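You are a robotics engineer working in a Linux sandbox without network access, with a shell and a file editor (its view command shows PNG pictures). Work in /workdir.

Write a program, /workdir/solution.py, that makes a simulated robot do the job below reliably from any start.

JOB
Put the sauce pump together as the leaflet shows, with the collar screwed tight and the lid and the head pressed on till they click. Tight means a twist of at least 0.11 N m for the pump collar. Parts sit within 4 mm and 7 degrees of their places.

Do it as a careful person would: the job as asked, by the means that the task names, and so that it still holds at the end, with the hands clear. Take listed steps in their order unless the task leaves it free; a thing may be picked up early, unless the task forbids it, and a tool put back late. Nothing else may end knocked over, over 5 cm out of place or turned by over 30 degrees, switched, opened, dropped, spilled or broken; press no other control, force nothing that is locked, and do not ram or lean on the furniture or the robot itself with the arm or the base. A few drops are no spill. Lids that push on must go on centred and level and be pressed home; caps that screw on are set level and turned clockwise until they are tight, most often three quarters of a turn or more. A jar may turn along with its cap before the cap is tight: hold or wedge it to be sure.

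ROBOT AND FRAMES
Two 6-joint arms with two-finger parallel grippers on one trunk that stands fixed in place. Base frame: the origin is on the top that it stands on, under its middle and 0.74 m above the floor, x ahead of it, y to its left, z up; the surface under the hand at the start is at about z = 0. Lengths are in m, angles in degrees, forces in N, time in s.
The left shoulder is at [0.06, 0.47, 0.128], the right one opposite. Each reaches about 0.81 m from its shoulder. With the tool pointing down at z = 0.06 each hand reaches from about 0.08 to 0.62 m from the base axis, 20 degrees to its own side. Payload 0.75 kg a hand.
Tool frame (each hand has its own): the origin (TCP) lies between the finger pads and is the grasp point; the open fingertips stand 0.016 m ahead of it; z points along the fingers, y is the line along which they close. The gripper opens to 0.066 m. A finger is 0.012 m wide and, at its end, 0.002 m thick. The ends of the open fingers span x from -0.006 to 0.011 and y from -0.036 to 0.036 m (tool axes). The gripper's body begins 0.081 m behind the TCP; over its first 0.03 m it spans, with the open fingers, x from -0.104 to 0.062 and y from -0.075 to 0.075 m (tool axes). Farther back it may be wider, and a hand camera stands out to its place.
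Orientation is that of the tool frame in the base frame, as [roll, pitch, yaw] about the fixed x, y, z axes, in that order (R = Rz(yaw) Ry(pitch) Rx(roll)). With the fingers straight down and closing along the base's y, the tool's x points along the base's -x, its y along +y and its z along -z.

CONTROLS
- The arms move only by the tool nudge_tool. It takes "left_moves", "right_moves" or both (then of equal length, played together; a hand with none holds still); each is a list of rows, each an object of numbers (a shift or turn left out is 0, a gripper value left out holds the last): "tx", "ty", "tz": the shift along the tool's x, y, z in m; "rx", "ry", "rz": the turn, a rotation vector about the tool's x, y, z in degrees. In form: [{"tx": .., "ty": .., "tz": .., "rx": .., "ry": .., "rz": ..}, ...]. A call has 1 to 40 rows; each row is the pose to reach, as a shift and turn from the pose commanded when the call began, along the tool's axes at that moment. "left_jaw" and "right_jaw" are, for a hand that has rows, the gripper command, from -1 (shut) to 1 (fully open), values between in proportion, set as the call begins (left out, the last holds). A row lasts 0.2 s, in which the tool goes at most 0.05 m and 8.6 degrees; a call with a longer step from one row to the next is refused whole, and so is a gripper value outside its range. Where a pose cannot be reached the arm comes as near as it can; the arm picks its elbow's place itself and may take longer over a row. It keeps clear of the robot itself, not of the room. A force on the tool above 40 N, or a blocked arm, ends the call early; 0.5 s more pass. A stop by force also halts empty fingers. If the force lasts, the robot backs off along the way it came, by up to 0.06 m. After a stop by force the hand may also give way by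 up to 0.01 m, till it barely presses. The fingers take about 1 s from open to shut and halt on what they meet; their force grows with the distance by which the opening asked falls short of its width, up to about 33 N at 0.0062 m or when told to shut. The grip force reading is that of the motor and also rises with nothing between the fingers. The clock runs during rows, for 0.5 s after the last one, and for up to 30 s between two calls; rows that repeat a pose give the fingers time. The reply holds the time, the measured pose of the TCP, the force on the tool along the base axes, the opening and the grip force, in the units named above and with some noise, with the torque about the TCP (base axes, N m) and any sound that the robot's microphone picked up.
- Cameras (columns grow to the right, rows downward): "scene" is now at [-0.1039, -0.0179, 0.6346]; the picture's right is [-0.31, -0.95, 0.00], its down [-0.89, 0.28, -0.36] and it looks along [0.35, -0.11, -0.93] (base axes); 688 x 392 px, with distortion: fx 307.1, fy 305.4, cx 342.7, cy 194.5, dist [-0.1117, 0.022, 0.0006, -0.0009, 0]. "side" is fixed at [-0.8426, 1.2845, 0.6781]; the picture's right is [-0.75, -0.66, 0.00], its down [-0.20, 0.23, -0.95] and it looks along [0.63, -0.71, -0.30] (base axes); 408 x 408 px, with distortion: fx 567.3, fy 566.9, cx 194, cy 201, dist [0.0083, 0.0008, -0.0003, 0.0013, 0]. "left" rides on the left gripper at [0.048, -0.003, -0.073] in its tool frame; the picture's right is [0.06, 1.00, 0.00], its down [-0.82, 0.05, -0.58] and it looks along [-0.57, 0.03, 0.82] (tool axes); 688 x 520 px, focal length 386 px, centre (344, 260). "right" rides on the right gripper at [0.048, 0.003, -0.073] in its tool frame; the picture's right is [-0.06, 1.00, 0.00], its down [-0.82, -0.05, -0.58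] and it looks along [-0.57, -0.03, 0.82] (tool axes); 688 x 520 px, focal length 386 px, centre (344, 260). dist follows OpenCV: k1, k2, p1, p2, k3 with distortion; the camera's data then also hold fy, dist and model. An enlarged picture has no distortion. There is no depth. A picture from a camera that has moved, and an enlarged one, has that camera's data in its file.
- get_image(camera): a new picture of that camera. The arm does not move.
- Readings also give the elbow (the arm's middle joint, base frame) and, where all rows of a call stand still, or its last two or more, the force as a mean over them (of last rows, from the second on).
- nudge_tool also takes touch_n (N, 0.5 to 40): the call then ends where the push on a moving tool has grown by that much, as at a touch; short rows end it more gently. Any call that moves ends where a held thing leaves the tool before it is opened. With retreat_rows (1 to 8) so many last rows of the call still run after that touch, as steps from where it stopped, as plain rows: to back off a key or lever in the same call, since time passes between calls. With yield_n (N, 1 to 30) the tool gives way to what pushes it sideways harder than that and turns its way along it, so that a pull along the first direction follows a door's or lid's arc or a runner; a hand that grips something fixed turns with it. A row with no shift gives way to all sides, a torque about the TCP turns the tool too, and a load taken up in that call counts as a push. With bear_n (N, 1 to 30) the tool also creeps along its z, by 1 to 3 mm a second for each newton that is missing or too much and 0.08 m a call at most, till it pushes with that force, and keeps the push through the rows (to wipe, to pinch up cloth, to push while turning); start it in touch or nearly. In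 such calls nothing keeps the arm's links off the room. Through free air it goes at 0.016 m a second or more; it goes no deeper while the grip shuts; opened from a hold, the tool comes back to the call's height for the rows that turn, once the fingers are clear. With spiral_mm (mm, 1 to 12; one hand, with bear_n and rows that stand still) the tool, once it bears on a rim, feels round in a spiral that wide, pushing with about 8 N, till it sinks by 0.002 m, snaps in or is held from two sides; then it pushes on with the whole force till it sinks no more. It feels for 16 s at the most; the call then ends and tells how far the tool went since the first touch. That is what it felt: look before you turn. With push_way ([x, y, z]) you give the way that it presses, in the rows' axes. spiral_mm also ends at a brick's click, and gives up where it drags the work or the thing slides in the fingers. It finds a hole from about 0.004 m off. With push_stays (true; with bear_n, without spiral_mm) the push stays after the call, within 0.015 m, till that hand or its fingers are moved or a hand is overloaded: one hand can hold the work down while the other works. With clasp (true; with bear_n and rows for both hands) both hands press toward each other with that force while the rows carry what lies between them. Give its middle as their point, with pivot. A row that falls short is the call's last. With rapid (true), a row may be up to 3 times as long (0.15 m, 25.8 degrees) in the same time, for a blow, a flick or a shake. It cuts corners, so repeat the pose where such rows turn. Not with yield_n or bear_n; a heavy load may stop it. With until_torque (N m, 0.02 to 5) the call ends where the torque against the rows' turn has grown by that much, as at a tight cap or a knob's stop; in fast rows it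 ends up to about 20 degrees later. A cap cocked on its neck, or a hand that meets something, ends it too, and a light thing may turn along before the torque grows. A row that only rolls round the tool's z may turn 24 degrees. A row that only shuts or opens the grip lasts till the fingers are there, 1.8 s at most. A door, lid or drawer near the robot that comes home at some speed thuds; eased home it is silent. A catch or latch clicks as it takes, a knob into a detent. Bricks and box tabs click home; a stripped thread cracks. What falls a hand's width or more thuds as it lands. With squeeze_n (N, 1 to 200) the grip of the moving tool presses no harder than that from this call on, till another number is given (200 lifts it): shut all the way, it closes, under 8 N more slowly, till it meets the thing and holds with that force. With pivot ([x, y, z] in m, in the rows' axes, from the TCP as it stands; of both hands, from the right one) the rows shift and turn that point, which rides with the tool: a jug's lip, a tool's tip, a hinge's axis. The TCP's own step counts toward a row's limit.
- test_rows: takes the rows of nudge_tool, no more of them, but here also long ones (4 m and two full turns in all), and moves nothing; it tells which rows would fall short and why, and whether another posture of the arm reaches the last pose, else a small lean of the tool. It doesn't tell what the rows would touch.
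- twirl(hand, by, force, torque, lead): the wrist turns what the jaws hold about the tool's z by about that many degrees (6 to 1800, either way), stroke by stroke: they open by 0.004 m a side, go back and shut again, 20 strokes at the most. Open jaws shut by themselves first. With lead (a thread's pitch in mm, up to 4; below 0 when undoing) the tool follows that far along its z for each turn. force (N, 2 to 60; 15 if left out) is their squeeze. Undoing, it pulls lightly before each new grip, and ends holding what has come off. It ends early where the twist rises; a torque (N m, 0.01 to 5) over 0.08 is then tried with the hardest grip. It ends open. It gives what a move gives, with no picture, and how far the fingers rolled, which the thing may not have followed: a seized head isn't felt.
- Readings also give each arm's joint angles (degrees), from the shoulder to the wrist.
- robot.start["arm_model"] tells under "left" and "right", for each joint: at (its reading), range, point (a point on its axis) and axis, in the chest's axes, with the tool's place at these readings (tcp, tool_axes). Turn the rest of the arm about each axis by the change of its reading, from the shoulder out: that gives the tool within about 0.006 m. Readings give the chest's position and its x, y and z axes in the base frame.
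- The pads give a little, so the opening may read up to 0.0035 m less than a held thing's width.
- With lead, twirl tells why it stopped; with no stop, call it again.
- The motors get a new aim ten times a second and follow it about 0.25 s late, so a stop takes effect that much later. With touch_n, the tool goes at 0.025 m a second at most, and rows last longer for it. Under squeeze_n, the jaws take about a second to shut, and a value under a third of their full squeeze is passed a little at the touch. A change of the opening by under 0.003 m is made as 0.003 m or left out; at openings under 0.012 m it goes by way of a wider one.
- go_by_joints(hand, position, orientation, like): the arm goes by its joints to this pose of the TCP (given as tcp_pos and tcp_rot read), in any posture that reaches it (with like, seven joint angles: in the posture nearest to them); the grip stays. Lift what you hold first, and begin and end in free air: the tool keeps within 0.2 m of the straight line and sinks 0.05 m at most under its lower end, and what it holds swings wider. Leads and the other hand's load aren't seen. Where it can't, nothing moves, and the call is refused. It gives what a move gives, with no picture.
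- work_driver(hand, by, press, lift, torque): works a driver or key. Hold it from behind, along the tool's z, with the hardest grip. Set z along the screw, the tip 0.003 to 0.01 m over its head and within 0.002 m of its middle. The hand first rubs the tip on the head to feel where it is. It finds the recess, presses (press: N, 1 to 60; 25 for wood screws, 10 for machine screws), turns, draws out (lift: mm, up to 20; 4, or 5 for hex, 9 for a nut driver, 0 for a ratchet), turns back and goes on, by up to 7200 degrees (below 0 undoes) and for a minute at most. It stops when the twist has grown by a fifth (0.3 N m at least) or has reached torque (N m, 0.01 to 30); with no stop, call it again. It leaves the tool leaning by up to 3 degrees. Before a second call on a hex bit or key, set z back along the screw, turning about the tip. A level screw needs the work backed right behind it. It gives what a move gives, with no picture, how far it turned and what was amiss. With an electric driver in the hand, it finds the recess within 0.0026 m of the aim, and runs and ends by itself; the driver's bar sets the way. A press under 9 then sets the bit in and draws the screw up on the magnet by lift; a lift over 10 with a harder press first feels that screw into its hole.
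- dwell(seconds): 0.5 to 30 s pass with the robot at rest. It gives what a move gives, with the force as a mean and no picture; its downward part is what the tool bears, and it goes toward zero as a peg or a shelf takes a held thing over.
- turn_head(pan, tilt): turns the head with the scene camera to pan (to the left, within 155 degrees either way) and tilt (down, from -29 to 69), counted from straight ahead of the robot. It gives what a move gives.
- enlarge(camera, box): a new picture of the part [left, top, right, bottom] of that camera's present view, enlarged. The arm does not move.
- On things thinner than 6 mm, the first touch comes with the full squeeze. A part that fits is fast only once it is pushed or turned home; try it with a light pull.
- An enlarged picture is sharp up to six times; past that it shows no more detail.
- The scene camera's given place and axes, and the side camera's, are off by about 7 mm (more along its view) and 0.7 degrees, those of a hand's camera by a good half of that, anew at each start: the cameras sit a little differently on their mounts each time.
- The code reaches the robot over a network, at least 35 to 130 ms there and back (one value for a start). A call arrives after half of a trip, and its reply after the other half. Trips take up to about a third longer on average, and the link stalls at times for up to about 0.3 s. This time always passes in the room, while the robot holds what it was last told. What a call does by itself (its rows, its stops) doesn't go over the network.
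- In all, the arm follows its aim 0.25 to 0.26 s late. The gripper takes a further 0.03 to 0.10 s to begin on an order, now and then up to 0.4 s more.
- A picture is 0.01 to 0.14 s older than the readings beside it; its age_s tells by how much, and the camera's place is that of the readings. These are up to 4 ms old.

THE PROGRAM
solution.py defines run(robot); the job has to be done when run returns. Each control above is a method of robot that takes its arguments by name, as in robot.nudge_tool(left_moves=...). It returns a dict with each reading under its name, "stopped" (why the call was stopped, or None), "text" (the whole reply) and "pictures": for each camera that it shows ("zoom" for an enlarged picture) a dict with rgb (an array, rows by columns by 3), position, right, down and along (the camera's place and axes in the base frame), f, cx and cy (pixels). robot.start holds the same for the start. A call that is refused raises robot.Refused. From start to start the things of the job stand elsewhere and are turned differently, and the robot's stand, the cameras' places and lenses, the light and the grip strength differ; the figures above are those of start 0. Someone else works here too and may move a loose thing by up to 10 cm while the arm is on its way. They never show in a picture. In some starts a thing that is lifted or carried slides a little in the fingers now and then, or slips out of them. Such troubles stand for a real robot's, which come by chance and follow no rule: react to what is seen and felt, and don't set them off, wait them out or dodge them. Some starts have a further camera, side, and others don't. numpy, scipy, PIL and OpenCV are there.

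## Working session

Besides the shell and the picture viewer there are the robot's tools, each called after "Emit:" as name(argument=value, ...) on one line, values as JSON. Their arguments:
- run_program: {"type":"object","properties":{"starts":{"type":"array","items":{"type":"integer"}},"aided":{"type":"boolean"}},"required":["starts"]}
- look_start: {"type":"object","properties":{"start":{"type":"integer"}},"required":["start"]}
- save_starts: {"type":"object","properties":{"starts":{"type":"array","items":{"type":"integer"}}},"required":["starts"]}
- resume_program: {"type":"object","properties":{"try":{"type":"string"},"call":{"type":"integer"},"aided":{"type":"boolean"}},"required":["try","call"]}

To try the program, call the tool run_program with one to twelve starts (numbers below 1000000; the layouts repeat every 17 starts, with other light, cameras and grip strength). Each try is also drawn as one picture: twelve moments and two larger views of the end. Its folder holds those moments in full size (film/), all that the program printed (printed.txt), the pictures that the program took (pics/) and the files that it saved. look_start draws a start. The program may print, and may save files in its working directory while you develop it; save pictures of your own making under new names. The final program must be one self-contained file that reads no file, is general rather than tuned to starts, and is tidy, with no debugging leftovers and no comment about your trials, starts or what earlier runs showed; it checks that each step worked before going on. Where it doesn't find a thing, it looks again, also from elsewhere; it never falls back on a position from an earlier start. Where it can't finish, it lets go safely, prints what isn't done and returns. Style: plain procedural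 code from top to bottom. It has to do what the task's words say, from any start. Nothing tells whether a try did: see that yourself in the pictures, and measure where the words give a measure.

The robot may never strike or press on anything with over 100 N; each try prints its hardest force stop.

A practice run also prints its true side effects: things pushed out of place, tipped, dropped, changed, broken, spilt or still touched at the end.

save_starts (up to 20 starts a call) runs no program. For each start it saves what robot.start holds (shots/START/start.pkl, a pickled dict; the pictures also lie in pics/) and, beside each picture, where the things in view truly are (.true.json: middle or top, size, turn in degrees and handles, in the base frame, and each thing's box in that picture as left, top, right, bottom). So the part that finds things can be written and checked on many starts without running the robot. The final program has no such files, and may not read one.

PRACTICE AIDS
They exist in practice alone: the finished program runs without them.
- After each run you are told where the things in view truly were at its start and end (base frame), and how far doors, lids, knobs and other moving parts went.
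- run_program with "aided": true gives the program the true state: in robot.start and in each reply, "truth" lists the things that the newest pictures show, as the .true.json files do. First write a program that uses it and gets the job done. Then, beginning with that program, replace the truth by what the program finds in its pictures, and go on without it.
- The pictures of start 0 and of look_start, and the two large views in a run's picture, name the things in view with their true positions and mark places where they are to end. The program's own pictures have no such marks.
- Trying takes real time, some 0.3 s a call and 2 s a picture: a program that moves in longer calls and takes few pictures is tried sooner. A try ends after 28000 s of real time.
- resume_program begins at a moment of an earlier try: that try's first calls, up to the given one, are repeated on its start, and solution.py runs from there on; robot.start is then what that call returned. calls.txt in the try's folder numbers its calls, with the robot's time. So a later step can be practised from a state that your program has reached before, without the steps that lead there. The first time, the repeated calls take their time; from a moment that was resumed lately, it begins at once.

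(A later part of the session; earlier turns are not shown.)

```bash
cd /workdir && wc -l src/*.py dev/dbg.py && cat src/00_head.py src/10_geometry.py src/20_arm.py
```

```text
   23 src/00_head.py
  220 src/10_geometry.py
   81 src/20_arm.py
  254 src/30_vision.py
  170 src/40_find.py
  167 src/50_motion.py
   85 src/55_paths.py
  197 src/60_look.py
  155 src/70_grasp.py
  122 src/80_take.py
  170 src/85_insert.py
   84 src/90_run.py
   93 dev/dbg.py
 1821 total
"""Puts the sauce pump together: lid, barrel, ball, spring, plunger, collar, head.

Every thing has a shape model whose edges are fitted to the pictures. The fitted poses give the grasps,
the obstacles for the arms and the corrections with which a held part is lined up with its place.
Lengths are in metres and angles in radians, except in tables marked mm or degrees.
"""
import cv2
import numpy as np
from numpy.linalg import inv, norm
from scipy.sparse.csgraph import dijkstra
from scipy.spatial.distance import cdist
from scipy.spatial.transform import Rotation

MM = 0.001
DEG = np.pi / 180
UP = np.array([0.0, 0.0, 1.0])
RNG = np.random.default_rng(0)


class Setback(Exception):
    """A step did not work out and has to be begun again."""


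# ---------------------------------------------------------------- poses

FRAMES = {}  # name -> (name of the parent or None, pose in the parent)


def pose(place=(0, 0, 0), axes=np.eye(3)):
    place, axes = np.asarray(place, float), np.asarray(axes, float)
    T = np.zeros(np.broadcast_shapes(place.shape[:-1], axes.shape[:-2]) + (4, 4))
    T[..., :3, :3], T[..., :3, 3], T[..., 3, 3] = axes, place, 1
    return T


def spin(axis, angle):
    """Rotations about the x (0), y (1) or z (2) axis."""
    R = np.zeros(np.shape(angle) + (3, 3))
    i, j = (axis + 1) % 3, (axis + 2) % 3
    R[..., axis, axis] = 1
    R[..., i, i] = R[..., j, j] = np.cos(angle)
    R[..., j, i], R[..., i, j] = np.sin(angle), -np.sin(angle)
    return R


def apply(T, points):
    points = np.asarray(points, float)
    return points @ np.swapaxes(T[..., :3, :3], -1, -2) + (T[..., None, :3, 3] if points.ndim > 1 else T[..., :3, 3])


def unit(v):
    return v / (norm(v, axis=-1, keepdims=True) + 1e-12)


def shifted(T, twist):
    return pose(T[:3, 3] + twist[:3], Rotation.from_rotvec(twist[3:]).as_matrix() @ T[:3, :3])


def twist_between(A, B):
    return np.r_[B[:3, 3] - A[:3, 3], Rotation.from_matrix(B[:3, :3] @ A[:3, :3].T).as_rotvec()]


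def lean(T):
    return np.arccos(np.clip(T[2, 2], -1, 1))


def grid(*axes):
    return [a.ravel() for a in np.meshgrid(*axes, indexing='ij')]


def world(name):
    return np.eye(4) if name is None else world(FRAMES[name][0]) @ FRAMES[name][1]


def put(name, T, parent=None):
    FRAMES[name] = parent, inv(world(parent)) @ T


def ancestry(name):
    return [] if name is None else [name] + ancestry(FRAMES[name][0])


# ---------------------------------------------------------------- shapes

def turned(*profile, at=(0, 0, 0)):
    """A solid of revolution from its outline in (radius, height), in mm."""
    return np.array(at) * MM, np.array(profile) * MM


def cup(outer, inner, height, at):
    return turned((0, 0), (outer, 0), (outer, height), (inner, height), (inner, 0.5), (0, 0.5), at=at)


def peg(radius, height, at):
    return turned((0, 0), (radius, 0), (radius, height - 1), (radius - 1, height), (0, height), at=at)


SOLIDS = {
    'pot': [turned((0, 0), (62.1, 0), (62.1, 12), (48, 18), (48, 118), (45, 118), (45, 18.6), (0, 18.6))],
    'lid': [turned((15, 14), (49, 14), (49, 0), (52.5, 0), (52.5, 18.4), (20, 18.4), (20, 40), (17, 40), (15, 38),
                   (15, 14))],
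    'barrel': [turned((0, 0), (12, 0), (14.5, 2.6), (14.5, 115.7), (19.5, 115.7), (19.5, 118.6), (14.5, 118.6),
                      (14.5, 130), (12, 130), (11, 128), (11, 5), (0, 5))],
    'ball': [turned(*[(6.5 * np.sin(a), -6.5 * np.cos(a)) for a in np.linspace(0, np.pi, 7)])],
    'spring': [turned((0, 0), (10.2, 0), (10.2, 75), (0, 75))],
    'plunger': [turned((0, 0), (8.8, 0), (10.7, 1.9), (10.7, 20.1), (8.8, 22), (6, 22), (6, 98.6), (4.6, 100),
                       (0, 100))],
    'collar': [turned((6.75, 32), (20.5, 32), (20.5, 0), (24.8, 0), (24.8, 34), (22.8, 36), (6.75, 36), (6.75, 32))],
    'head': [turned((0, 14), (6.5, 14), (6.5, 0), (10.8, 0), (10.8, 15.8), (19, 15.8), (19, 28), (15, 31), (0, 31))],
    'works board': [cup(19.5, 15.5, 25, (60, 40, 8)), peg(7, 25, (60, -40, 8)), cup(8.5, 5.5, 2, (-50, 40, 8)),
                    cup(15.7, 12.2, 18, (-50, -40, 8))],
    'cap board': [peg(5.3, 10, (-45, -42, 8))],
    'pole': [turned((0, -20), (57, -20), (57, 25), (28, 60), (24, 520), (0, 520))],
    'left base': [turned((0, 0), (112, 0), (112, 25), (75, 40), (75, 150), (0, 150))],
    'right base': [turned((0, 0), (112, 0), (112, 25), (75, 40), (75, 150), (0, 150))],
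}
BOXES = {  # lowest and highest corner
    'works board': np.array([(-110, -80, 0), (110, 80, 8)]) * MM,
    'cap board': np.array([(-125, -80, 0), (125, 80, 8)]) * MM,
    'leaflet': np.array([(0, -210, 0), (2, 210, 297)]) * MM,
}
BOARDS = ('works board', 'cap board')
FIXED = ('pole', 'left base', 'right base')
SHAPES = list({**SOLIDS, **BOXES})
SPOUT = np.c_[np.interp(np.arange(11), [0, 8, 10], [21, 57.6, 63.9]), np.zeros(11),
              np.interp(np.arange(11), [0, 8, 10], [21.9, 20.9, 9])] * MM
SPOUT_RADIUS = 4.4 * MM
COIL = np.linspace(-5.5, 5.5, 11 * 14)
HELIX = np.c_[9.45 * np.cos(2 * np.pi * COIL), 9.45 * np.sin(2 * np.pi * COIL),
              np.interp(COIL, [-5.5, -4.5, 4.5, 5.5], [1.1, 2.6, 72.4, 73.9])] * MM


def skin(name):
    """Points that cover the outside of a thing."""
    if name in BOXES:
        return np.c_[tuple(grid(*[np.linspace(a, b, 2 + int((b - a) / 0.04)) for a, b in BOXES[name].T]))]
    points = [SPOUT] if name == 'head' else []
    at, profile = SOLIDS[name][0]
    for a, b in zip(profile, profile[1:]):
        for r, z in np.linspace(a, b, 2 + int(norm(b - a) / 0.02)) if b[1] > a[1] else ():
            angle = np.linspace(0, 2 * np.pi, 6 + int(r / 0.004), endpoint=False)
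            points.append(np.c_[r * np.cos(angle), r * np.sin(angle), np.full(len(angle), z)])
    return np.vstack(points)


SKIN = {name: skin(name) for name in SHAPES}
MIDDLE = {name: (SKIN[name].min(0) + SKIN[name].max(0)) / 2 for name in SHAPES}
SIZE = {name: norm(SKIN[name] - MIDDLE[name], axis=1).max() for name in SHAPES}


def present(skip=()):
    return [name for name in SHAPES if name in FRAMES and name not in skip]


def family(name):
    """The things that a frame carries, with itself if it is a thing."""
    return [other for other in present() if name in ancestry(other)]


def solid_distance(profile, P):
    """Signed distance of points from a solid of revolution."""
    a, d = profile[:-1], np.diff(profile, axis=0)
    r, z = np.hypot(P[:, :1], P[:, 1:2]) - a[:, 0], P[:, 2:] - a[:, 1]
    t = np.clip((r * d[:, 0] + z * d[:, 1]) / (d * d).sum(1), 0, 1)
    crossed = ((z >= 0) != (z >= d[:, 1])) & (r < z * d[:, 0] / (d[:, 1] + 1e-12))
    return np.hypot(r - t * d[:, 0], z - t * d[:, 1]).min(1) * (1 - 2 * (crossed.sum(1) % 2))


def thing_distance(name, P):
    """Signed distance of points from a thing, both in its own frame; the slab of a board is left out."""
    distance = np.full(len(P), 1.0)
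    for at, profile in SOLIDS.get(name, ()):
        distance = np.minimum(distance, solid_distance(profile, P - at))
    if name == 'head':
        distance = np.minimum(distance, cdist(P, SPOUT).min(1) - SPOUT_RADIUS)
    return box_distance(BOXES[name], P) if name == 'leaflet' else distance


def box_distance(box, P):
    out = np.maximum(box[0] - P, P - box[1])
    return norm(out.clip(0), axis=-1) + out.max(-1).clip(None, 0)


def floor_distance(P):
    """Distance of points from the table and the boards on it."""
    distance = P[..., 2]
    for name in set(BOARDS) & set(FRAMES):
        distance = np.minimum(distance, box_distance(BOXES[name], apply(inv(world(name)), P)))
    return distance


def solid_hides(profile, P, eye):
    (r0, z0), (r1, z1) = profile[:-1].T, profile[1:].T
    flat, d = np.abs(z1 - z0) < 1e-6, eye - P
    with np.errstate(all='ignore'):
        t = (z0 - P[:, 2:]) / d[:, 2:]
        r = np.hypot(P[:, :1] + t * d[:, :1], P[:, 1:2] + t * d[:, 1:2])
        hit = flat & (t > 1e-4) & (t < 1) & ((r - r0) * (r - r1) < 0)
        slope = (r1 - r0) / (z1 - z0)
        m, n = r0 + slope * (P[:, 2:] - z0), slope * d[:, 2:]
        a, b, c = ((u[:, :2] * v[:, :2]).sum(1, keepdims=True) - w for u, v, w in
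                   ((d, d, n * n), (P, d, m * n), (P, P, m * m)))
        for sign in (1, -1):
            t = (sign * np.sqrt(b * b - a * c) - b) / a
            z = P[:, 2:] + t * d[:, 2:]
            hit |= ~flat & (t > 1e-4) & (t < 1) & ((z - z0) * (z - z1) < 0)
    return hit.any(1)


def box_hides(box, P, eye):
    t = (box[:, None] - P) / (eye - P + 1e-12)
    return t.min(0).max(1).clip(0) < t.max(0).min(1).clip(None, 1)


def line_distance(centres, P, eye):
    """Distance of each centre (last axis) from the lines between the points and the eye."""
    d, c = P - eye, centres - eye
    length2, dot = (d * d).sum(-1)[..., None], d @ np.swapaxes(c, -1, -2)
    t = np.clip(dot / length2, 0, 1)
    return np.sqrt(np.abs((c * c).sum(-1)[..., None, :] - 2 * t * dot + t * t * length2))


def hidden(P, eye, skip=()):
    """Which points a thing or an arm hides from the eye."""
    out = np.zeros(len(P), bool)
    for name in present(skip):
        T = world(name)
        near = ~out & (line_distance(apply(T, MIDDLE[name][None]), P, eye)[:, 0] < SIZE[name] + 0.005)
        if near.any():
            local, source = apply(inv(T), P[near]), apply(inv(T), eye)
            hits = [solid_hides(profile, local - at, source - at) for at, profile in SOLIDS.get(name, ())]
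            if name in BOXES:
                hits.append(box_hides(BOXES[name], local, source))
            if name == 'head':
                hits.append((line_distance(SPOUT, local, source) < SPOUT_RADIUS).any(1))
            out[near] = np.any(hits, 0)
    for hand in set(ARMS) - set(skip):
        centres, radii = arm_spheres(hand, ARMS[hand]['q'], ARMS[hand]['width'], world(hand))
        radii = np.where(norm(centres - eye, axis=1) < radii + 0.012, 0, radii + 0.0015)
        out[~out] = (line_distance(centres, P[~out], eye) < radii).any(1)
    return out


# ---------------------------------------------------------------- arm model

SIDE = {'left': 1, 'right': -1}
OTHER = {'left': 'right', 'right': 'left'}
LOWEST = np.array([-150, -60, 22, -168, 20, -168]) * DEG
HIGHEST = np.array([150, 66, 165, 168, 122, 168]) * DEG
FULL_WIDTH = 0.066
ARMS = {}  # hand -> joints, opening, and what is known of the errors of its readings


def finger_spheres():
    rows = []
    for z, radius, count in ((13.5, 2.3, 3), (9.5, 2.3, 3), (5, 2.7, 3), (0, 3.2, 3), (-5.5, 3.7, 3), (-12, 4.5, 3),
                             (-19, 5.4, 3), (-27, 6.5, 3), (-36, 8.5, 3), (-48, 12, 3), (-66, 17, 2)):
        back = min(15.7 - z, 70)
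        rows += [(x, radius, z, radius) for x in np.linspace(radius - 1.5 - 0.22 * back, 9.5 + 0.25 * back - radius, count)]
    return np.array(rows) * MM


FINGER = finger_spheres()
PALM = np.array([(x, y, -91, 22) for x in (-12, 12) for y in (-58, -29, 0, 29, 58)] +
                [(-80, 0, -116, 32), (-45, 0, -115, 20), (51, 0, -76, 15), (0, 0, -125, 36), (0, 0, -162, 36)]) * MM
FINGER_COUNT = 2 * len(FINGER)


def shoulder_of(hand):
    return [0.06, 0.47 * SIDE[hand], 0.128] + ARMS[hand]['errors'][6:9]


def links(hand, q):
    """The bend of the upper arm, the elbow, the wrist and the pose of the tool."""
    upper = spin(2, q[..., 0]) @ spin(1, q[..., 1])
    lower = upper @ spin(1, q[..., 2])
    axes = lower @ spin(2, q[..., 3]) @ spin(1, q[..., 4]) @ spin(2, q[..., 5])
    bend = shoulder_of(hand) + 0.3 * upper[..., 2]
    elbow = bend + 0.06 * upper[..., 0]
    wrist = elbow + 0.3 * lower[..., 2]
    return bend, elbow, wrist, pose(wrist + 0.2 * axes[..., 2], axes)


def forward(hand, q):
    return links(hand, np.asarray(q))[3]


def inverse(hand, T):
    """The joints for poses of the tool, with the elbow up and the wrist unflipped; NaN out of reach."""
    d = T[..., :3, 3] - 0.2 * T[..., :3, 2] - shoulder_of(hand)
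    span, upper = norm(d, axis=-1), np.hypot(0.06, 0.3)
    waist, slope = np.arctan2(d[..., 1], d[..., 0]), np.arccos(d[..., 2] / span)
    with np.errstate(invalid='ignore'):
        shoulder = slope - np.arccos((upper ** 2 + span ** 2 - 0.09) / (2 * upper * span)) - np.arctan2(0.06, 0.3)
        forearm = slope + np.arccos((0.09 + span ** 2 - upper ** 2) / (0.6 * span))
    M = np.swapaxes(spin(2, waist) @ spin(1, forearm), -1, -2) @ T[..., :3, :3]
    return np.stack([waist, shoulder, forearm - shoulder, np.arctan2(M[..., 1, 2], M[..., 0, 2]),
                     np.arccos(M[..., 2, 2].clip(-1, 1)), np.arctan2(M[..., 2, 1], -M[..., 2, 0])], -1)


def jacobian(hand, q):
    T = forward(hand, q)
    return np.array([twist_between(T, forward(hand, q + 1e-6 * e)) for e in np.eye(6)]).T / 1e-6


def joint_margin(q):
    return np.nan_to_num(np.minimum(q - LOWEST, HIGHEST - q), nan=-1).min(-1)


def hand_spheres(width):
    finger = FINGER + [0, width / 2, 0, 0]
    return np.vstack([finger, finger * [1, -1, 1, 1], PALM])


def arm_spheres(hand, q, width, tool=None):
    """Centres and radii of spheres that fill the fingers, the palm and the links, in that order."""
    bend, elbow, wrist, T = links(hand, q)
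    own = hand_spheres(width)
    forearm = [elbow + t * (wrist - elbow) for t in np.linspace(0, 1, 7)]
    upper = [bend + t * (shoulder_of(hand) - bend) for t in (0, 0.2, 0.4)]
    centres = np.concatenate([apply(T if tool is None else tool, own[:, :3]), np.stack(forearm + upper, -2)], -2)
    return centres, np.r_[own[:, 3], np.full(7, 0.045), np.full(3, 0.03)]
```

```bash
cd /workdir && cat src/50_motion.py src/55_paths.py
```

```text
# ---------------------------------------------------------------- moving the arms

SAG = np.array([0, -0.65, -0.55, 0, -0.1, 0]) * DEG  # the lead of the command that bears the arm's weight
PLAY = np.array([0.25, 0.48, 0.22, 0.04, 0.02, 0.04]) * DEG  # the further lead that overcomes a joint's friction
STIFFNESS = np.array([60.0, 265, 227, 15, 37, 10])  # N m per radian
SCATTER = 0.13 * DEG  # of a joint that is moved

# The errors of an arm's readings: lasting ones of the joints, the shoulder's place, and ones that change with posture.
LASTING = np.r_[np.array([0.8, 1, 1, 2, 3, 3.5]) * DEG, np.full(3, 8 * MM)]
PASSING = np.array([0.25, 0.25, 0.3, 0.6, 0.6, 0.6]) * DEG
CLICKED = set()  # the parts that were held while a click was heard


def update_arm(hand):
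    arm = ARMS[hand]
    arm['q'] = arm['read'] + arm['errors'][:6] + arm['errors'][9:]
    put(hand, forward(hand, arm['q']))


def note(reply):
    """Takes over the readings of a reply. What is known of an arm's passing errors fades as it moves."""
    for hand, arm in ARMS.items():
        axes = Rotation.from_euler('xyz', reply[hand + '_tcp_rot'], degrees=True).as_matrix()
        read = inverse(hand, pose(reply[hand + '_tcp_pos'] + arm['errors'][6:9], axes))
        moved = read - arm.get('read', read)
        kept = np.r_[np.ones(9), np.full(6, np.exp(-norm(moved * [1, 1, 1, 0.5, 0.5, 0.03]) / 0.8))]
        arm['doubt'] = arm['doubt'] * np.outer(kept, kept) + np.diag(np.r_[LASTING, PASSING] ** 2 * (1 - kept ** 2))
        arm.update(read=read, errors=arm['errors'] * kept, lead=arm['lead'] - moved, width=reply[hand + '_width'])
        update_arm(hand)
    if any(word in reply['text'] for word in ('snap', 'click')):
        CLICKED.update(name for hand in SIDE for name in family(hand))
    return reply


def error_effect(hand):
    J = jacobian(hand, ARMS[hand]['q'])
    return np.c_[J, np.eye(6, 3), J]


def hand_doubt(hand):
    """How far the hand may be from where it is believed to be, as (mm, degrees)."""
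    H = error_effect(hand)
    spread = np.sqrt(np.diag(H @ ARMS[hand]['doubt'] @ H.T))
    return np.hypot(spread[:3] / MM, 0.8), np.hypot(spread[3:] / DEG, 0.25)


def learn(hand):
    """Accounts for the pose in which a hand was seen by the errors of its readings."""
    arm, H = ARMS[hand], error_effect(hand)
    doubt = arm['doubt'] + np.diag(np.r_[0 * LASTING, 0.5 * PASSING] ** 2)
    gain = doubt @ H.T @ inv(H @ doubt @ H.T + 1e-10 * np.eye(6))
    arm['errors'] = arm['errors'] + gain @ twist_between(forward(hand, arm['q']), world(hand))
    arm['doubt'] = doubt - gain @ H @ doubt
    update_arm(hand)


def along_path(hand, path, pace):
    """Joints along a path, one set for each row, easing in and out."""
    path = np.array(path)
    q = np.vstack([np.linspace(a, b, 20, endpoint=False) for a, b in zip(path, path[1:])] + [path[-1]])
    T = forward(hand, q)
    turn = Rotation.from_matrix(np.swapaxes(T[:-1, :3, :3], 1, 2) @ T[1:, :3, :3]).magnitude()
    rows = np.max([norm(np.diff(T[:, :3, 3], axis=0), axis=1) / pace, turn / (170 * DEG * pace),
                   np.abs(np.diff(q, axis=0)).max(1) / (230 * DEG * pace)], 0)
    done = np.r_[0, np.cumsum(rows + 1e-9)]
    count = int(done[-1]) + 4
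    speed = np.minimum(np.minimum(np.arange(1, count + 1), np.arange(count, 0, -1)), 3)
    return np.array([np.interp(np.r_[0, np.cumsum(speed)] / speed.sum() * done[-1], done, column) for column in q.T]).T


def send(robot, hand, commands, **options):
    """Plays commanded joints as rows. A stop is a setback, unless it was asked for."""
    arm = ARMS[hand]
    commands = np.vstack([arm['q'] + arm['lead'], commands]) - arm['q'] + arm['read']
    poses = forward(hand, commands)
    for first in range(0, len(poses) - 1, 40):
        steps = inv(poses[first]) @ poses[first + 1:first + 41]
        rows = np.c_[steps[:, :3, 3], Rotation.from_matrix(steps[:, :3, :3]).as_rotvec(degrees=True)]
        rows = [dict(zip(('tx', 'ty', 'tz', 'rx', 'ry', 'rz'), row)) for row in rows.tolist()]
        reply = note(robot.nudge_tool(**{hand + '_moves': rows}, **options))
        arm['lead'] = commands[first + len(rows)] - arm['read']
        if reply['stopped']:
            arm.update(lead=0 * SAG, push=0 * SAG)
            if 'until_torque' not in options:
                raise Setback(f"the {hand} arm was stopped: {reply['stopped']}")
            break
    return reply


def drive(robot, hand, path, pace=0.033, push=0.0, free=True):
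    """Moves along a path of joints, leading each by its friction and by a downward push in newtons.

    A joint that is not to move is commanded to the middle of its play, where friction holds it. A move through
    free air ends with a known lead, which keeps the reckoning of the command from drifting.
    """
    arm = ARMS[hand]
    q = along_path(hand, [arm['q'], *path], pace)
    way = np.sign(np.diff(q, axis=0).round(7))
    lead = SAG + np.where(way == 0, np.clip(arm['lead'] - arm['push'] - SAG, -0.3 * PLAY, 0.3 * PLAY), PLAY * way)
    bend = np.linspace(arm['push'], -push * jacobian(hand, q[-1])[2] / STIFFNESS, len(q))[1:]
    arm['push'] = bend[-1]
    reply = send(robot, hand, q[1:] + lead + bend)
    if free:
        moved = np.abs(arm['q'] - q[0]) / DEG
        trust = np.r_[moved[:3] > 0.12, np.where(moved[3:] > 3, 1, 0.35)]
        arm['lead'] += trust * (SAG + PLAY * np.where(way[-1] == 0, np.sign(arm['q'] - q[0]), way[-1]) - arm['lead'])
        arm['lead'][:3] = np.clip(arm['lead'], SAG - PLAY, SAG + PLAY)[:3]
    return reply


def straight(hand, tool):
    """Joints along the straight line from where the hand is to a pose."""
    twist = twist_between(world(hand), tool)
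    shares = np.linspace(0, 1, 2 + int(norm(twist[:3]) / 0.01))[1:]
    q = inverse(hand, np.array([shifted(world(hand), share * twist) for share in shares]))
    if not np.all(joint_margin(q) > -6 * DEG) or np.abs(np.diff(np.vstack([ARMS[hand]['q'], q]), axis=0)).max() > 0.6:
        raise Setback(f'the {hand} arm cannot reach its aim')
    return q


def miss(hand, tool, point):
    """The twist from the hand to a pose, taken at a point that rides with the tool."""
    return twist_between(world(hand) @ pose(point), tool @ pose(point))


def nudge(robot, hand, tool, point, weights, free=True):
    """A short move that leaves those big joints at rest whose scatter would do more harm than their help."""
    q, error = ARMS[hand]['q'], weights @ miss(hand, tool, point)
    J = jacobian(hand, q)
    J[:3] += np.cross(J[3:].T, world(hand)[:3, :3] @ point).T
    options = []
    for big in np.ndindex(2, 2, 2):
        A = weights @ J * np.r_[big, 1, 1, 1]
        step = np.linalg.lstsq(A, error, rcond=None)[0]
        options.append((norm(A @ step - error) ** 2 + (1.5 * SCATTER * norm(A[:, :3])) ** 2, step))
    return drive(robot, hand, [q + min(options, key=lambda option: option[0])[1]], 0.006, free=free)


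def tolerances(along, across, lengthwise, turn):
    """Weights for a miss from how much of it is tolerable across and along a direction (mm), and in degrees."""
    weights = np.eye(6) / (turn * DEG)
    weights[:3, :3] = (np.eye(3) - np.outer(along, along)) / (across * MM) + np.outer(along, along) / (lengthwise * MM)
    return weights


def settle(robot, hand, tool, point, weights):
    """Moves straight through free air to a pose and trims till a point that rides with the tool is in place."""
    error = miss(hand, tool, point)
    if norm(error[:3]) > 0.008 or norm(error[3:]) > 2 * DEG:
        drive(robot, hand, straight(hand, tool), 0.012)
    for _ in range(8):
        if norm(weights @ miss(hand, tool, point)) < 1:
            break
        nudge(robot, hand, tool, point, weights)


def roll(robot, hand, degrees, step, **options):
    """Turns the last joint alone, clockwise as the hand sees it, by so many degrees a row."""
    angles = np.linspace(0, degrees * DEG, 2 + int(abs(degrees) / step))[1:, None]
    return send(robot, hand, ARMS[hand]['q'] + ARMS[hand]['lead'] + angles * np.eye(6)[5], **options)


def set_jaws(robot, hand, width, **options):
    command = ARMS[hand]['q'] + ARMS[hand]['lead']
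    return send(robot, hand, [command] * 2, **{hand + '_jaw': float(min(2 * width / FULL_WIDTH - 1, 1))}, **options)


# ---------------------------------------------------------------- keeping clear

SPARE = np.r_[np.zeros(FINGER_COUNT), np.full(len(PALM), 4 * MM), np.full(10, 12 * MM)]


def parked(hand):
    return np.array([-25 * SIDE[hand], -22, 100, 0, 100, 0]) * DEG


def clearance(hand, q, width, skip=()):
    """For each set of joints, the least gap between the arm, with what it holds, and all else."""
    centres, radii = arm_spheres(hand, q, width)
    radii = radii + SPARE
    for name in set(family(hand)) - set(skip):
        load = apply(forward(hand, q) @ inv(world(hand)) @ world(name), SKIN[name])
        centres, radii = np.concatenate([centres, load], 1), np.r_[radii, np.zeros(len(SKIN[name]))]
    P, radii = centres.reshape(-1, 3), np.tile(radii, len(q))
    distance = np.min([WALL - np.abs(P[:, 1]), back_wall() - P[:, 0], floor_distance(P) + 1.5 * MM], 0)
    for name in present([*skip, *family(hand)]):
        near = np.nonzero(norm(P - apply(world(name), MIDDLE[name]), axis=1) < SIZE[name] + radii + 0.03)[0]
        distance[near] = np.minimum(distance[near], thing_distance(name, apply(inv(world(name)), P[near])))
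    if OTHER[hand] not in skip:
        others, sizes = arm_spheres(OTHER[hand], ARMS[OTHER[hand]]['q'], ARMS[OTHER[hand]]['width'])
        near = np.nonzero(box_distance(np.array([others.min(0), others.max(0)]), P) < radii + 0.08)[0]
        distance[near] = np.minimum(distance[near], (cdist(P[near], others) - sizes - SPARE).min(1))
    return (distance - radii).reshape(len(q), -1).min(1).clip(None, 0.03)


def find_path(hand, goal):
    """A path of joints that keeps a margin, which may narrow toward its ends. Edges are checked only when needed."""
    width, ends = ARMS[hand]['width'], np.array([ARMS[hand]['q'], goal])
    tools, gaps = forward(hand, ends), clearance(hand, ends, width)

    def clear(q):
        away = cdist(forward(hand, q)[:, :3, 3], tools[:, :3, 3])
        return clearance(hand, q, width) >= (gaps - 0.002 + 0.2 * (away - 0.01).clip(0)).min(1).clip(None, 0.02)

    near = np.repeat(tools, 60, 0)
    near[:, :3, 3] += RNG.uniform(0, 0.15, (120, 1)) * UP - RNG.uniform(0, 0.08, (120, 1)) * near[:, :3, 2]
    mixed = RNG.dirichlet(np.full(3, 0.5), 300) @ [*ends, parked(hand)] + RNG.normal(size=(300, 6)) * 15 * DEG
    nodes = np.vstack([inverse(hand, near), mixed])
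    nodes = nodes[joint_margin(nodes) > 0]
    nodes = np.vstack([ends, nodes[clear(nodes)]])
    lengths = cdist(*[nodes * [1, 1, 0.8, 0.3, 0.4, 0.2]] * 2) + 0.05
    checked = set()
    for _ in range(400):
        total, before = dijkstra(lengths, indices=1, return_predecessors=True)
        if np.isinf(total[0]):
            break
        route = [0]
        while route[-1] != 1:
            route.append(before[route[-1]])
        for a, b in set(zip(route, route[1:])) - checked:
            if not clear(np.linspace(nodes[a], nodes[b], 3 + int(lengths[a, b] / 0.025))).all():
                lengths[a, b] = lengths[b, a] = np.inf
                break
            checked.add((a, b))
        else:
            return nodes[route[1:]]
    raise Setback(f'there is no clear way for the {hand} arm')


def travel(robot, hand, goal):
    if np.abs(goal - ARMS[hand]['q']).max() > 2 * DEG:
        drive(robot, hand, find_path(hand, goal))


def strain(hand, tools):
    """How awkward each run of poses (second last axis) is for the arm: infinite if it cannot make it. With the joints."""
    q = inverse(hand, tools)
    margin = joint_margin(q).min(-1)
    able = (margin > 2 * DEG) & (np.ptp(q, axis=-2).max(-1) < 50 * DEG)
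    cost = 0.06 / (np.abs(margin) + 0.03) + 0.12 * np.abs(q[..., 0, 3]) + 0.04 * np.abs(q[..., 0, 5])
    return np.where(able, cost, np.inf), q


def crowding(hand, q, widths, skip=()):
    """How tight each run of joints is for the arm: infinite if it touches something."""
    gap = np.zeros(len(q))
    for width in np.unique(widths):
        same = np.broadcast_to(widths == width, len(q))
        gap[same] = clearance(hand, q[same].reshape(-1, 6), width, skip).reshape(same.sum(), -1).min(1)
    return np.where(gap > 1.5 * MM, 2.5 * MM / (np.abs(gap) + 1e-6), np.inf)
```

```bash
cd /workdir && cat src/60_look.py src/70_grasp.py
```

```text
# ---------------------------------------------------------------- looking

LENSES = {}  # camera -> its frame, focal length, centre and size
CUBE = np.c_[tuple(grid(*[(-1, 1)] * 3))]
SIGHT = unit(np.array([-0.3, 0, 0.954]))  # in the tool's axes: where a hand's camera sees past the fingers
# How far a thing may have gone unnoticed, as (mm, degrees): the pot, a loose part, a held part along the tool's axes.
SHIFTED = (1.5, 1.5, 0), 0
LOOSE = (2.5, 2.5, 0.7), 3
IN_FINGERS = (1.5, 0.3, 1.5), (0.7, 3, 0.7)


def camera_pose(picture):
    axes = np.c_[picture['right'], picture['down'], picture['along']]
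    return pose(picture['position'], Rotation.from_matrix(axes).as_matrix())


def get_ready(robot):
    """Sets up the frames of the robot, and finds where each hand's camera sits from the fingers that it sees."""
    put('pole', pose(axes=spin(1, -11 * DEG)))
    for hand in SIDE:
        put(hand + ' base', pose((0.06, 0.47 * SIDE[hand], 0)))
        ARMS[hand] = dict(errors=np.zeros(15), doubt=np.diag(np.r_[LASTING, PASSING] ** 2), lead=SAG, push=0 * SAG)
    note(robot.turn_head(pan=0, tilt=62))
    for camera in ('scene', *SIDE):
        picture = robot.get_image(camera=camera)['pictures'][camera]
        view = view_of(picture, camera + ' camera')
        LENSES[camera] = {key: view[key] for key in ('camera', 'f', 'centre', 'size')}
        put(view['camera'], camera_pose(picture), camera if camera in SIDE else None)
        if camera in SIDE:
            fit([view], [[camera]], {view['camera']: ((3, 2.5, 4), 0.4)})


def enlarge(robot, camera, box):
    return robot.enlarge(camera=camera, box=[int(round(side)) for side in box])['pictures']['zoom']


def look(robot, camera, place=(0, 0, 0), reach=10.0):
    """A view of what lies within reach of a place, as large as it will go; by default all that the camera sees."""
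    lens = LENSES[camera]
    pixels = project(lens, place + 0.75 * reach * CUBE)
    size = lens['size'] * np.clip((np.ptp(pixels, axis=0) / lens['size']).max(), 0.2, 1)
    corner = np.clip(project(lens, place) - size / 2, 0, lens['size'] - size)
    return view_of(enlarge(robot, camera, np.r_[corner, corner + size]), lens['camera'])


def overview(robot):
    """One sharp view of the whole table, pieced together from enlarged pictures of the scene camera."""
    f, centre, whole = 850, np.array([850, 420]), np.zeros((1020, 1700, 3), np.uint8)
    for left, top in zip(*grid((64, 395, 230), (58, 160, 262))):
        tile = enlarge(robot, 'scene', (left, top, left + 229, top + 130))
        scale = f / tile['f']
        warp = np.c_[scale * np.eye(2), centre - scale * np.array([tile['cx'], tile['cy']]) + (scale - 1) / 2]
        cv2.warpAffine(tile['rgb'], warp, whole.shape[1::-1], whole, borderMode=cv2.BORDER_TRANSPARENT)
    return make_view(whole, f, centre, 'scene camera')


def level_scene(view):
    """Corrects the height and the lean of the scene camera by the things that stand flat on the table."""
    flat = [name for name in FLAT[::-1] if name in FRAMES]
    doubts = {name: ((6, 6, 0), (0, 0, 1)) for name in flat}
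    fit([view], [[name] for name in flat], {view['camera']: ((0, 0, 10), (0.7, 0.7, 0)), **doubts})


def holder(name):
    return next((hand for hand in SIDE if name in FRAMES and hand in ancestry(name)), None)


def observe(views, name, doubt=(0, 0), others=()):
    """Fits a thing, the pot and the boards to fresh views, and learns where the hands are.

    The thing may be off by its doubt or, if that fits clearly better, by four times as much. A held thing slides
    about the point that is gripped. The result tells how well each thing showed in each view.
    """
    hands = [hand for hand in SIDE if hand == holder(name) or any(hand in ancestry(view['camera']) for view in views)]
    anchors = [other for other in ('pot', *BOARDS) if other in FRAMES and other != name]
    groups = [[other for other in family(anchor) if other not in family(name)] for anchor in anchors] + [family(name)]
    doubts = {**{anchor: ((1.5, 1.5, 0), (0, 0, 0.5 * (anchor != 'pot'))) for anchor in anchors},
              **{hand: hand_doubt(hand) for hand in hands}, 'scene camera': (0.5, 0.05), **dict(others)}
    loose, before = holder(name) + ' grip' if holder(name) else name, dict(FRAMES)
    quality = fit(views, groups, {**doubts, loose: doubt})
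    nearby = dict(FRAMES)
    FRAMES.update(before)
    wide = fit(views, groups, {**doubts, loose: [4 * np.array(part) for part in doubt]})
    if np.nansum(wide - quality) > 0.06 * len(views):
        quality = wide
    else:
        FRAMES.update(nearby)
    for hand in hands:
        learn(hand)
    return dict(zip([*anchors, name], np.nan_to_num(quality.T)))


def post_camera(robot, hand, place, distances, elevations, prefer=lambda eyes: 0.0):
    """Takes a hand to where its camera has a clear sight of a place from one of the distances and elevations."""
    distance, elevation, azimuth, roll = grid(distances, np.array(elevations) * DEG, np.arange(0, 360, 12) * DEG,
                                              np.array([-30, 0, 30, 150, 180, 210]) * DEG)
    facing = spin(2, azimuth) @ spin(1, np.pi / 2 + elevation) @ spin(2, roll)
    eyes = place - distance[:, None] * facing[:, :, 2]
    axes = facing @ spin(1, -np.arcsin(SIGHT[0]))
    cost, q = strain(hand, pose(eyes - axes @ FRAMES[hand + ' camera'][1][:3, 3], axes)[:, None])
    cost = cost + prefer(eyes) + 0.1 * norm(np.nan_to_num(q[:, 0] - ARMS[hand]['q']), axis=1)
    for i in np.argsort(cost)[:min(300, np.isfinite(cost).sum())]:
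        if clearance(hand, q[i], ARMS[hand]['width'])[0] > 0.025 and not hidden(place[None], eyes[i], (hand, *family('pot')))[0]:
            travel(robot, hand, q[i, 0])
            return True
    return False


def park(robot):
    for hand in sorted(SIDE, key=lambda hand: -world(hand)[2, 3]):
        travel(robot, hand, parked(hand))


def is_there(view, name):
    """Whether a known thing still lies where it did, as far as the view can tell."""
    before = world(name)
    if sum(len(outline(view, other)[0]) for other in family(name)) < 0.5 * len(outline(view, name, alone=True)[0]):
        return True
    doubt = (1.5, 1.5, 0), 0 if name in ('pot', 'ball') else 1
    if best_fit(view, name, [before], doubt, colour_of(view, name)) < LIKE_ENOUGH:
        put(name, before)
        return False
    return True


def survey(robot):
    """Clears the view and brings the places of all loose things up to date."""
    park(robot)
    view = overview(robot)
    first = 'pot' not in FRAMES
    loose = [name for name in COLOUR if FRAMES.get(name, (None,))[0] is None]
    lost = [name for name in loose if name not in FRAMES or not is_there(view, name)]
    for name in set(lost) & set(FRAMES) - {'pot', 'leaflet'}:
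        del FRAMES[name]
    for name in lost:
        if not find(view, name) and name == 'pot':
            hunt(robot, name)
        if name == 'pot' and first:
            level_scene(view)


def hunt(robot, name):
    """Searches for a thing with the hands' cameras, first where the scene camera cannot see."""
    spots = np.c_[tuple(grid(np.arange(-0.06, back_wall() - 0.04, 0.02), np.arange(-0.52, 0.53, 0.02), 0.016))]
    spots = spots[np.min([thing_distance(other, apply(inv(world(other)), spots)) for other in present()], 0) > 0.005]
    odds = (0.15 + hidden(spots, world('scene camera')[:3, 3])) * np.exp(-(norm(spots - (0.22, 0, 0), axis=1) / 0.3) ** 2)
    nearness = np.exp(-(cdist(spots, spots) / 0.07) ** 2)
    for _ in range(14):
        best = (nearness @ odds).argmax()
        for hand in sorted(SIDE, key=lambda hand: -SIDE[hand] * spots[best, 1]):
            travel(robot, OTHER[hand], parked(OTHER[hand]))
            if post_camera(robot, hand, spots[best], (0.26, 0.32), (55, 70, 85), lambda eyes: -2 * eyes[:, 0]):
                view = look(robot, hand)
                if 'pot' in FRAMES and name != 'pot':
                    observe([view], 'pot', SHIFTED)
                if find(view, name):
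                    return
                pixels = project(view, spots)
                inside = np.all((pixels > 40) & (pixels < view['size'] - 40), 1)
                odds[inside & ~hidden(spots, world(view['camera'])[:3, 3])] *= 0.1
                break
        odds *= 1 - 0.7 * nearness[best]
    raise Setback(f'the {name} is nowhere to be seen')


def read_label(robot):
    """Turns the frame of the pot so that its x axis points through the middle of the label."""
    middle = apply(world('pot'), 0.07 * UP)
    views = [look(robot, 'scene', middle, 0.1)]
    for hand in SIDE:
        side = unit(np.array([0.5, 0.87 * SIDE[hand], 0]))
        post_camera(robot, hand, middle, (0.24, 0.3), (25, 35, 45), lambda eyes: -3 * unit((eyes - middle) * [1, 1, 0]) @ side)
        views.append(look(robot, hand, middle, 0.16))
        observe(views[-1:], 'pot', SHIFTED)
        views[-1]['camera'] = hand + ' view'
        put(hand + ' view', world(hand + ' camera'))
        travel(robot, hand, parked(hand))
    put('pot', pose(world('pot')[:3, 3], spin(2, label_direction(views))))


def label_direction(views):
    """The steel mirrors the wood of the table, the label does not: its top edge is a step in colour."""
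    angles = np.arange(360) * DEG
    outward = np.c_[np.cos(angles), np.sin(angles), 0 * angles]
    evidence = np.zeros(360)
    for view in views:
        eye, warmth = world(view['camera'])[:3, 3], []
        for height in (0.079, 0.082, 0.089, 0.092):
            P = world('pot')[:3, 3] + 0.048 * outward + height * UP
            column, row = project(view, P).round().astype(int).clip(0, view['size'] - 1).T
            red, green, _ = view['smooth'][row, column].T
            warmth.append(red / green)
        facing = (outward * unit(eye - P)).sum(1) * ~hidden(P + 0.001 * outward - 0.007 * UP, eye, SIDE)
        evidence += ramp(facing, 0.15, 0.5) * (ramp(np.array([-1, -1, 1, 1]) @ warmth / 2, 0.01, 0.06) - 0.5)
    return angles[((np.cos(angles[:, None] - angles) > np.cos(44.5 * DEG)) @ evidence).argmax()]


# ---------------------------------------------------------------- choosing grasps

# In the leaflet's order: what a part goes onto, the heights on that and on the part that meet first, and how far
# the part then goes down (mm).
FITS = {'lid': ('pot', 118, 0, 14), 'barrel': ('lid', 40, 0, 115.4), 'ball': ('barrel', 130, -6.5, 124.5),
        'spring': ('barrel', 130, 0, 107.5), 'plunger': ('barrel', 130, 0, 32.5), 'collar': ('plunger', 100, 32, 58),
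        'head': ('plunger', 100, 0, 15)}
INNER = ('barrel', 'ball', 'spring', 'plunger')
PRESSED = ('lid', 'head')
# The cylinders by which a part may be held: radius, lowest and highest point, and heights to aim at (mm).
GRIPS = {'lid': [(20, 19, 39, (27, 31, 35))], 'ball': [(6.5, 0, 0, (0,))],
         'barrel': [(14.5, 119, 129.5, (123, 126, 129)), (14.5, 70, 115, (88, 96, 102))],
         'spring': [(10.2, 0.5, 74.5, (5, 11, 25, 50, 64, 70))], 'plunger': [(6, 25, 98, (65, 80, 90))],
         'collar': [(24.8, 1, 33.5, (8, 17, 26))], 'head': [(19, 16.5, 27.5, (20, 23, 26)), (10.8, 1, 14, (4, 7))]}
PAD_MIDDLE = 4 * MM  # along the tool's x
STANDOFF = 0.045
GRASPS = {}


def grasps(name):
    """All sound ways to hold a part: the tool's poses in its frame, the widths, the points held, and the costs."""
    if name not in GRASPS:
        rows = []
        for radius, low, high, heights in GRIPS[name]:
            height, tilt, depth = grid(np.array(heights) * MM, np.arange(-165, 181, 15) * DEG, np.array([12.5, 11, 6, 0]) * MM)
            tools = pose(height[:, None] * UP, spin(1, np.pi - tilt)) @ pose(-depth[:, None] * UP - [PAD_MIDDLE, 0, 0])
            x, _, z = apply(inv(tools), np.arange(low, high + 0.1, 0.5)[:, None] * MM * UP).transpose(2, 0, 1) / MM
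            on_pad = (z > -12) & (z < 14) & (x > -0.17 * (15.7 - z)) & (x < 8.5 + 0.24 * (15.7 - z))
            length = on_pad.sum(1) / 2 + 10 * (name == 'ball')
            cost = 5 / (length + 0.1) + 4 / (15.7 - np.where(on_pad, z, 15).min(1)) + 0.6 * np.abs(tilt) * (name in PRESSED)
            for turn in pose(axes=spin(2, np.arange(0, 360, 15) * DEG)):
                spheres = hand_spheres((2 * radius + 3) * MM)
                if name == 'head' or not turn[1, 0] and turn[0, 0] > 0:
                    gap = thing_distance(name, apply(turn @ tools, spheres[:, :3]).reshape(-1, 3)).reshape(len(tools), -1)
                    sound = ((gap - spheres[:, 3]).min(1) > 1.3 * MM) & (length >= 5)
                rows.append((turn @ tools[sound], np.full(sound.sum(), 2 * radius * MM), height[sound], cost[sound]))
        GRASPS[name] = [np.concatenate(column) for column in zip(*rows)]
    return GRASPS[name]


def opening(width):
    return np.minimum(width + 0.015, FULL_WIDTH)


def seat(name, depth):
    """The upright pose of a part that has gone a depth past the first meeting with what it goes onto."""
    guide, mouth, nose, way = FITS[name]
    place = apply(world(guide), mouth * MM * UP)
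    share = np.clip(np.asarray(depth)[..., None] / (way * MM), 0, 1)
    aside = (world('pot')[:3, 3] - place) * [1, 1, 0]
    return pose(place + share * aside - (nose * MM + np.asarray(depth)[..., None]) * UP, world('pot')[:3, :3])


def hover_depth(name):
    return SKIN[name][:, 2].min() - FITS[name][2] * MM - 0.025


def turns(name):
    """The ways in which a part may be turned from its upright pose without any difference to the job."""
    if name == 'ball':
        azimuth, tilt, roll = grid(np.arange(0, 360, 30) * DEG, np.array([0, 15, 30, 45]) * DEG, np.arange(0, 360, 30) * DEG)
        return pose(axes=spin(2, azimuth) @ spin(1, tilt) @ spin(2, roll - azimuth))[(tilt > 0) | (azimuth == 0)]
    about = pose(axes=spin(2, np.arange(0, 1 if name == 'head' else 360, 15) * DEG))
    return np.concatenate([about, about @ pose(0.075 * UP, spin(0, np.pi))]) if name == 'spring' else about


def placings(hand, name, grasp, width):
    """For a grasp and each of the part's turns: the cost of putting the part in, and the depth at which it is let go."""
    _, _, nose, way = FITS[name]
    tools = turns(name) @ grasp
    tips = hand_spheres(width)[np.r_[:15, len(FINGER):len(FINGER) + 15]]
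    room = (apply(tools, tips[:, :3])[..., 2] - tips[:, 3]).min(1) - (nose + 1.5) * MM
    depth = np.minimum(room if name in INNER else np.inf, np.full(len(tools), way * MM))
    release = seat(name, depth) @ tools
    cost, q = strain(hand, np.stack([seat(name, hover_depth(name)) @ tools, release, release @ pose(-STANDOFF * UP)], 1))
    cost = cost + (way * MM - depth - (0.116 if name == 'ball' else 0)) / 0.02
    able = np.isfinite(cost)
    if able.any():
        cost[able] += crowding(hand, q[able], width + 0.008, (name, 'barrel') if name == 'ball' else (name,))
    return cost, depth


def placing_cost(hand, name, index, known):
    """The least cost of putting a part in with one of its grasps; those that differ only by a turn share it."""
    tools, widths, heights, _ = grasps(name)
    key = hand, index if name == 'head' else (*tools[index, 2].round(4), widths[index])
    if key not in known:
        known[key] = placings(hand, name, tools[index], widths[index])[0].min()
    return known[key]


def picking_costs(hand, name):
    """The cost of taking a part from where it lies with each of its grasps."""
    tools, widths, _, cost = grasps(name)
    tools = world(name) @ tools
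    effort, q = strain(hand, np.stack([tools @ pose(-STANDOFF * UP), tools, pose(STANDOFF * UP) @ tools], 1))
    cost = cost + effort + 0.15 * norm(np.nan_to_num(q[:, 0] - ARMS[hand]['q']), axis=1).clip(None, 1)
    palms = apply(tools, PALM[:, :3])[..., 2] - PALM[:, 3]
    cost[palms.min(1) < 0.004] = np.inf
    able = np.isfinite(cost)
    if able.any():
        cost[able] += crowding(hand, q[able], opening(widths[able]))
    return cost


def plan_handover(giver, name, grasp, width):
    """For a part in one hand: the other hand's grasp, and the pose of the part at which the two meet; or None."""
    taker, known = OTHER[giver], {}
    tools, widths, _, costs = grasps(name)
    retreat = pose(-np.array([0, 0.015, STANDOFF])[:, None] * UP)

    def swept(tool, opened):
        spheres = hand_spheres(opened)
        return apply(tool @ retreat, spheres[:, :3]).reshape(-1, 3), np.tile(spheres[:, 3], len(retreat))

    mine, sizes = swept(grasp, width + 0.008)
    options = []
    for index in RNG.permutation(len(tools))[:500]:
        theirs, radii = swept(tools[index], opening(widths[index]))
        gap = (cdist(mine, theirs) - sizes[:, None] - radii).min()
        if gap > 4 * MM:
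            options.append((costs[index] + 6 * MM / gap, index))
    options = [(cost + placing_cost(taker, name, index, known), index) for cost, index in sorted(options)[:120]]
    meetings = pose(RNG.uniform((0.15, -0.25, 0.08), (0.42, 0.25, 0.36), (20000, 3)), Rotation.random(20000, RNG).as_matrix())
    giving, held = strain(giver, meetings[:, None] @ grasp @ retreat)
    able = np.isfinite(giving)
    meetings, giving, held = meetings[able], giving[able], held[able]
    for cost, index in sorted(options)[:12]:
        taking, q = strain(taker, meetings[:, None] @ tools[index] @ retreat)
        effort = cost + giving + taking + 2 * meetings[:, 2, 3]
        for i in np.argsort(effort)[:min(60, np.isfinite(effort).sum())]:
            if min(clearance(giver, held[i], width, (name, taker)).min(),
                   clearance(taker, q[i], FULL_WIDTH, (name, giver)).min()) > 0.029:
                return index, meetings[i]
    return None


def choose_grasp(name, hands):
    """The hand and the grasp with which to take a part: one that also puts it in or, failing that, can pass it on."""
    best, known = (np.inf, None), {}
    costs = {hand: picking_costs(hand, name) for hand in hands}
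    ranked = sorted((cost, hand, index) for hand in hands for index, cost in enumerate(costs[hand]) if np.isfinite(cost))
    for cost, hand, index in ranked:
        if cost + 0.3 > best[0]:
            break
        best = min(best, (cost + placing_cost(hand, name, index, known), (hand, index)), key=lambda pair: pair[0])
    if best[1]:
        return best[1]
    tools, widths, _, _ = grasps(name)
    for _, hand, index in ranked[:60:3]:
        if plan_handover(hand, name, tools[index], widths[index]):
            return hand, index
    raise Setback(f'no grasp of the {name} is within reach')
```

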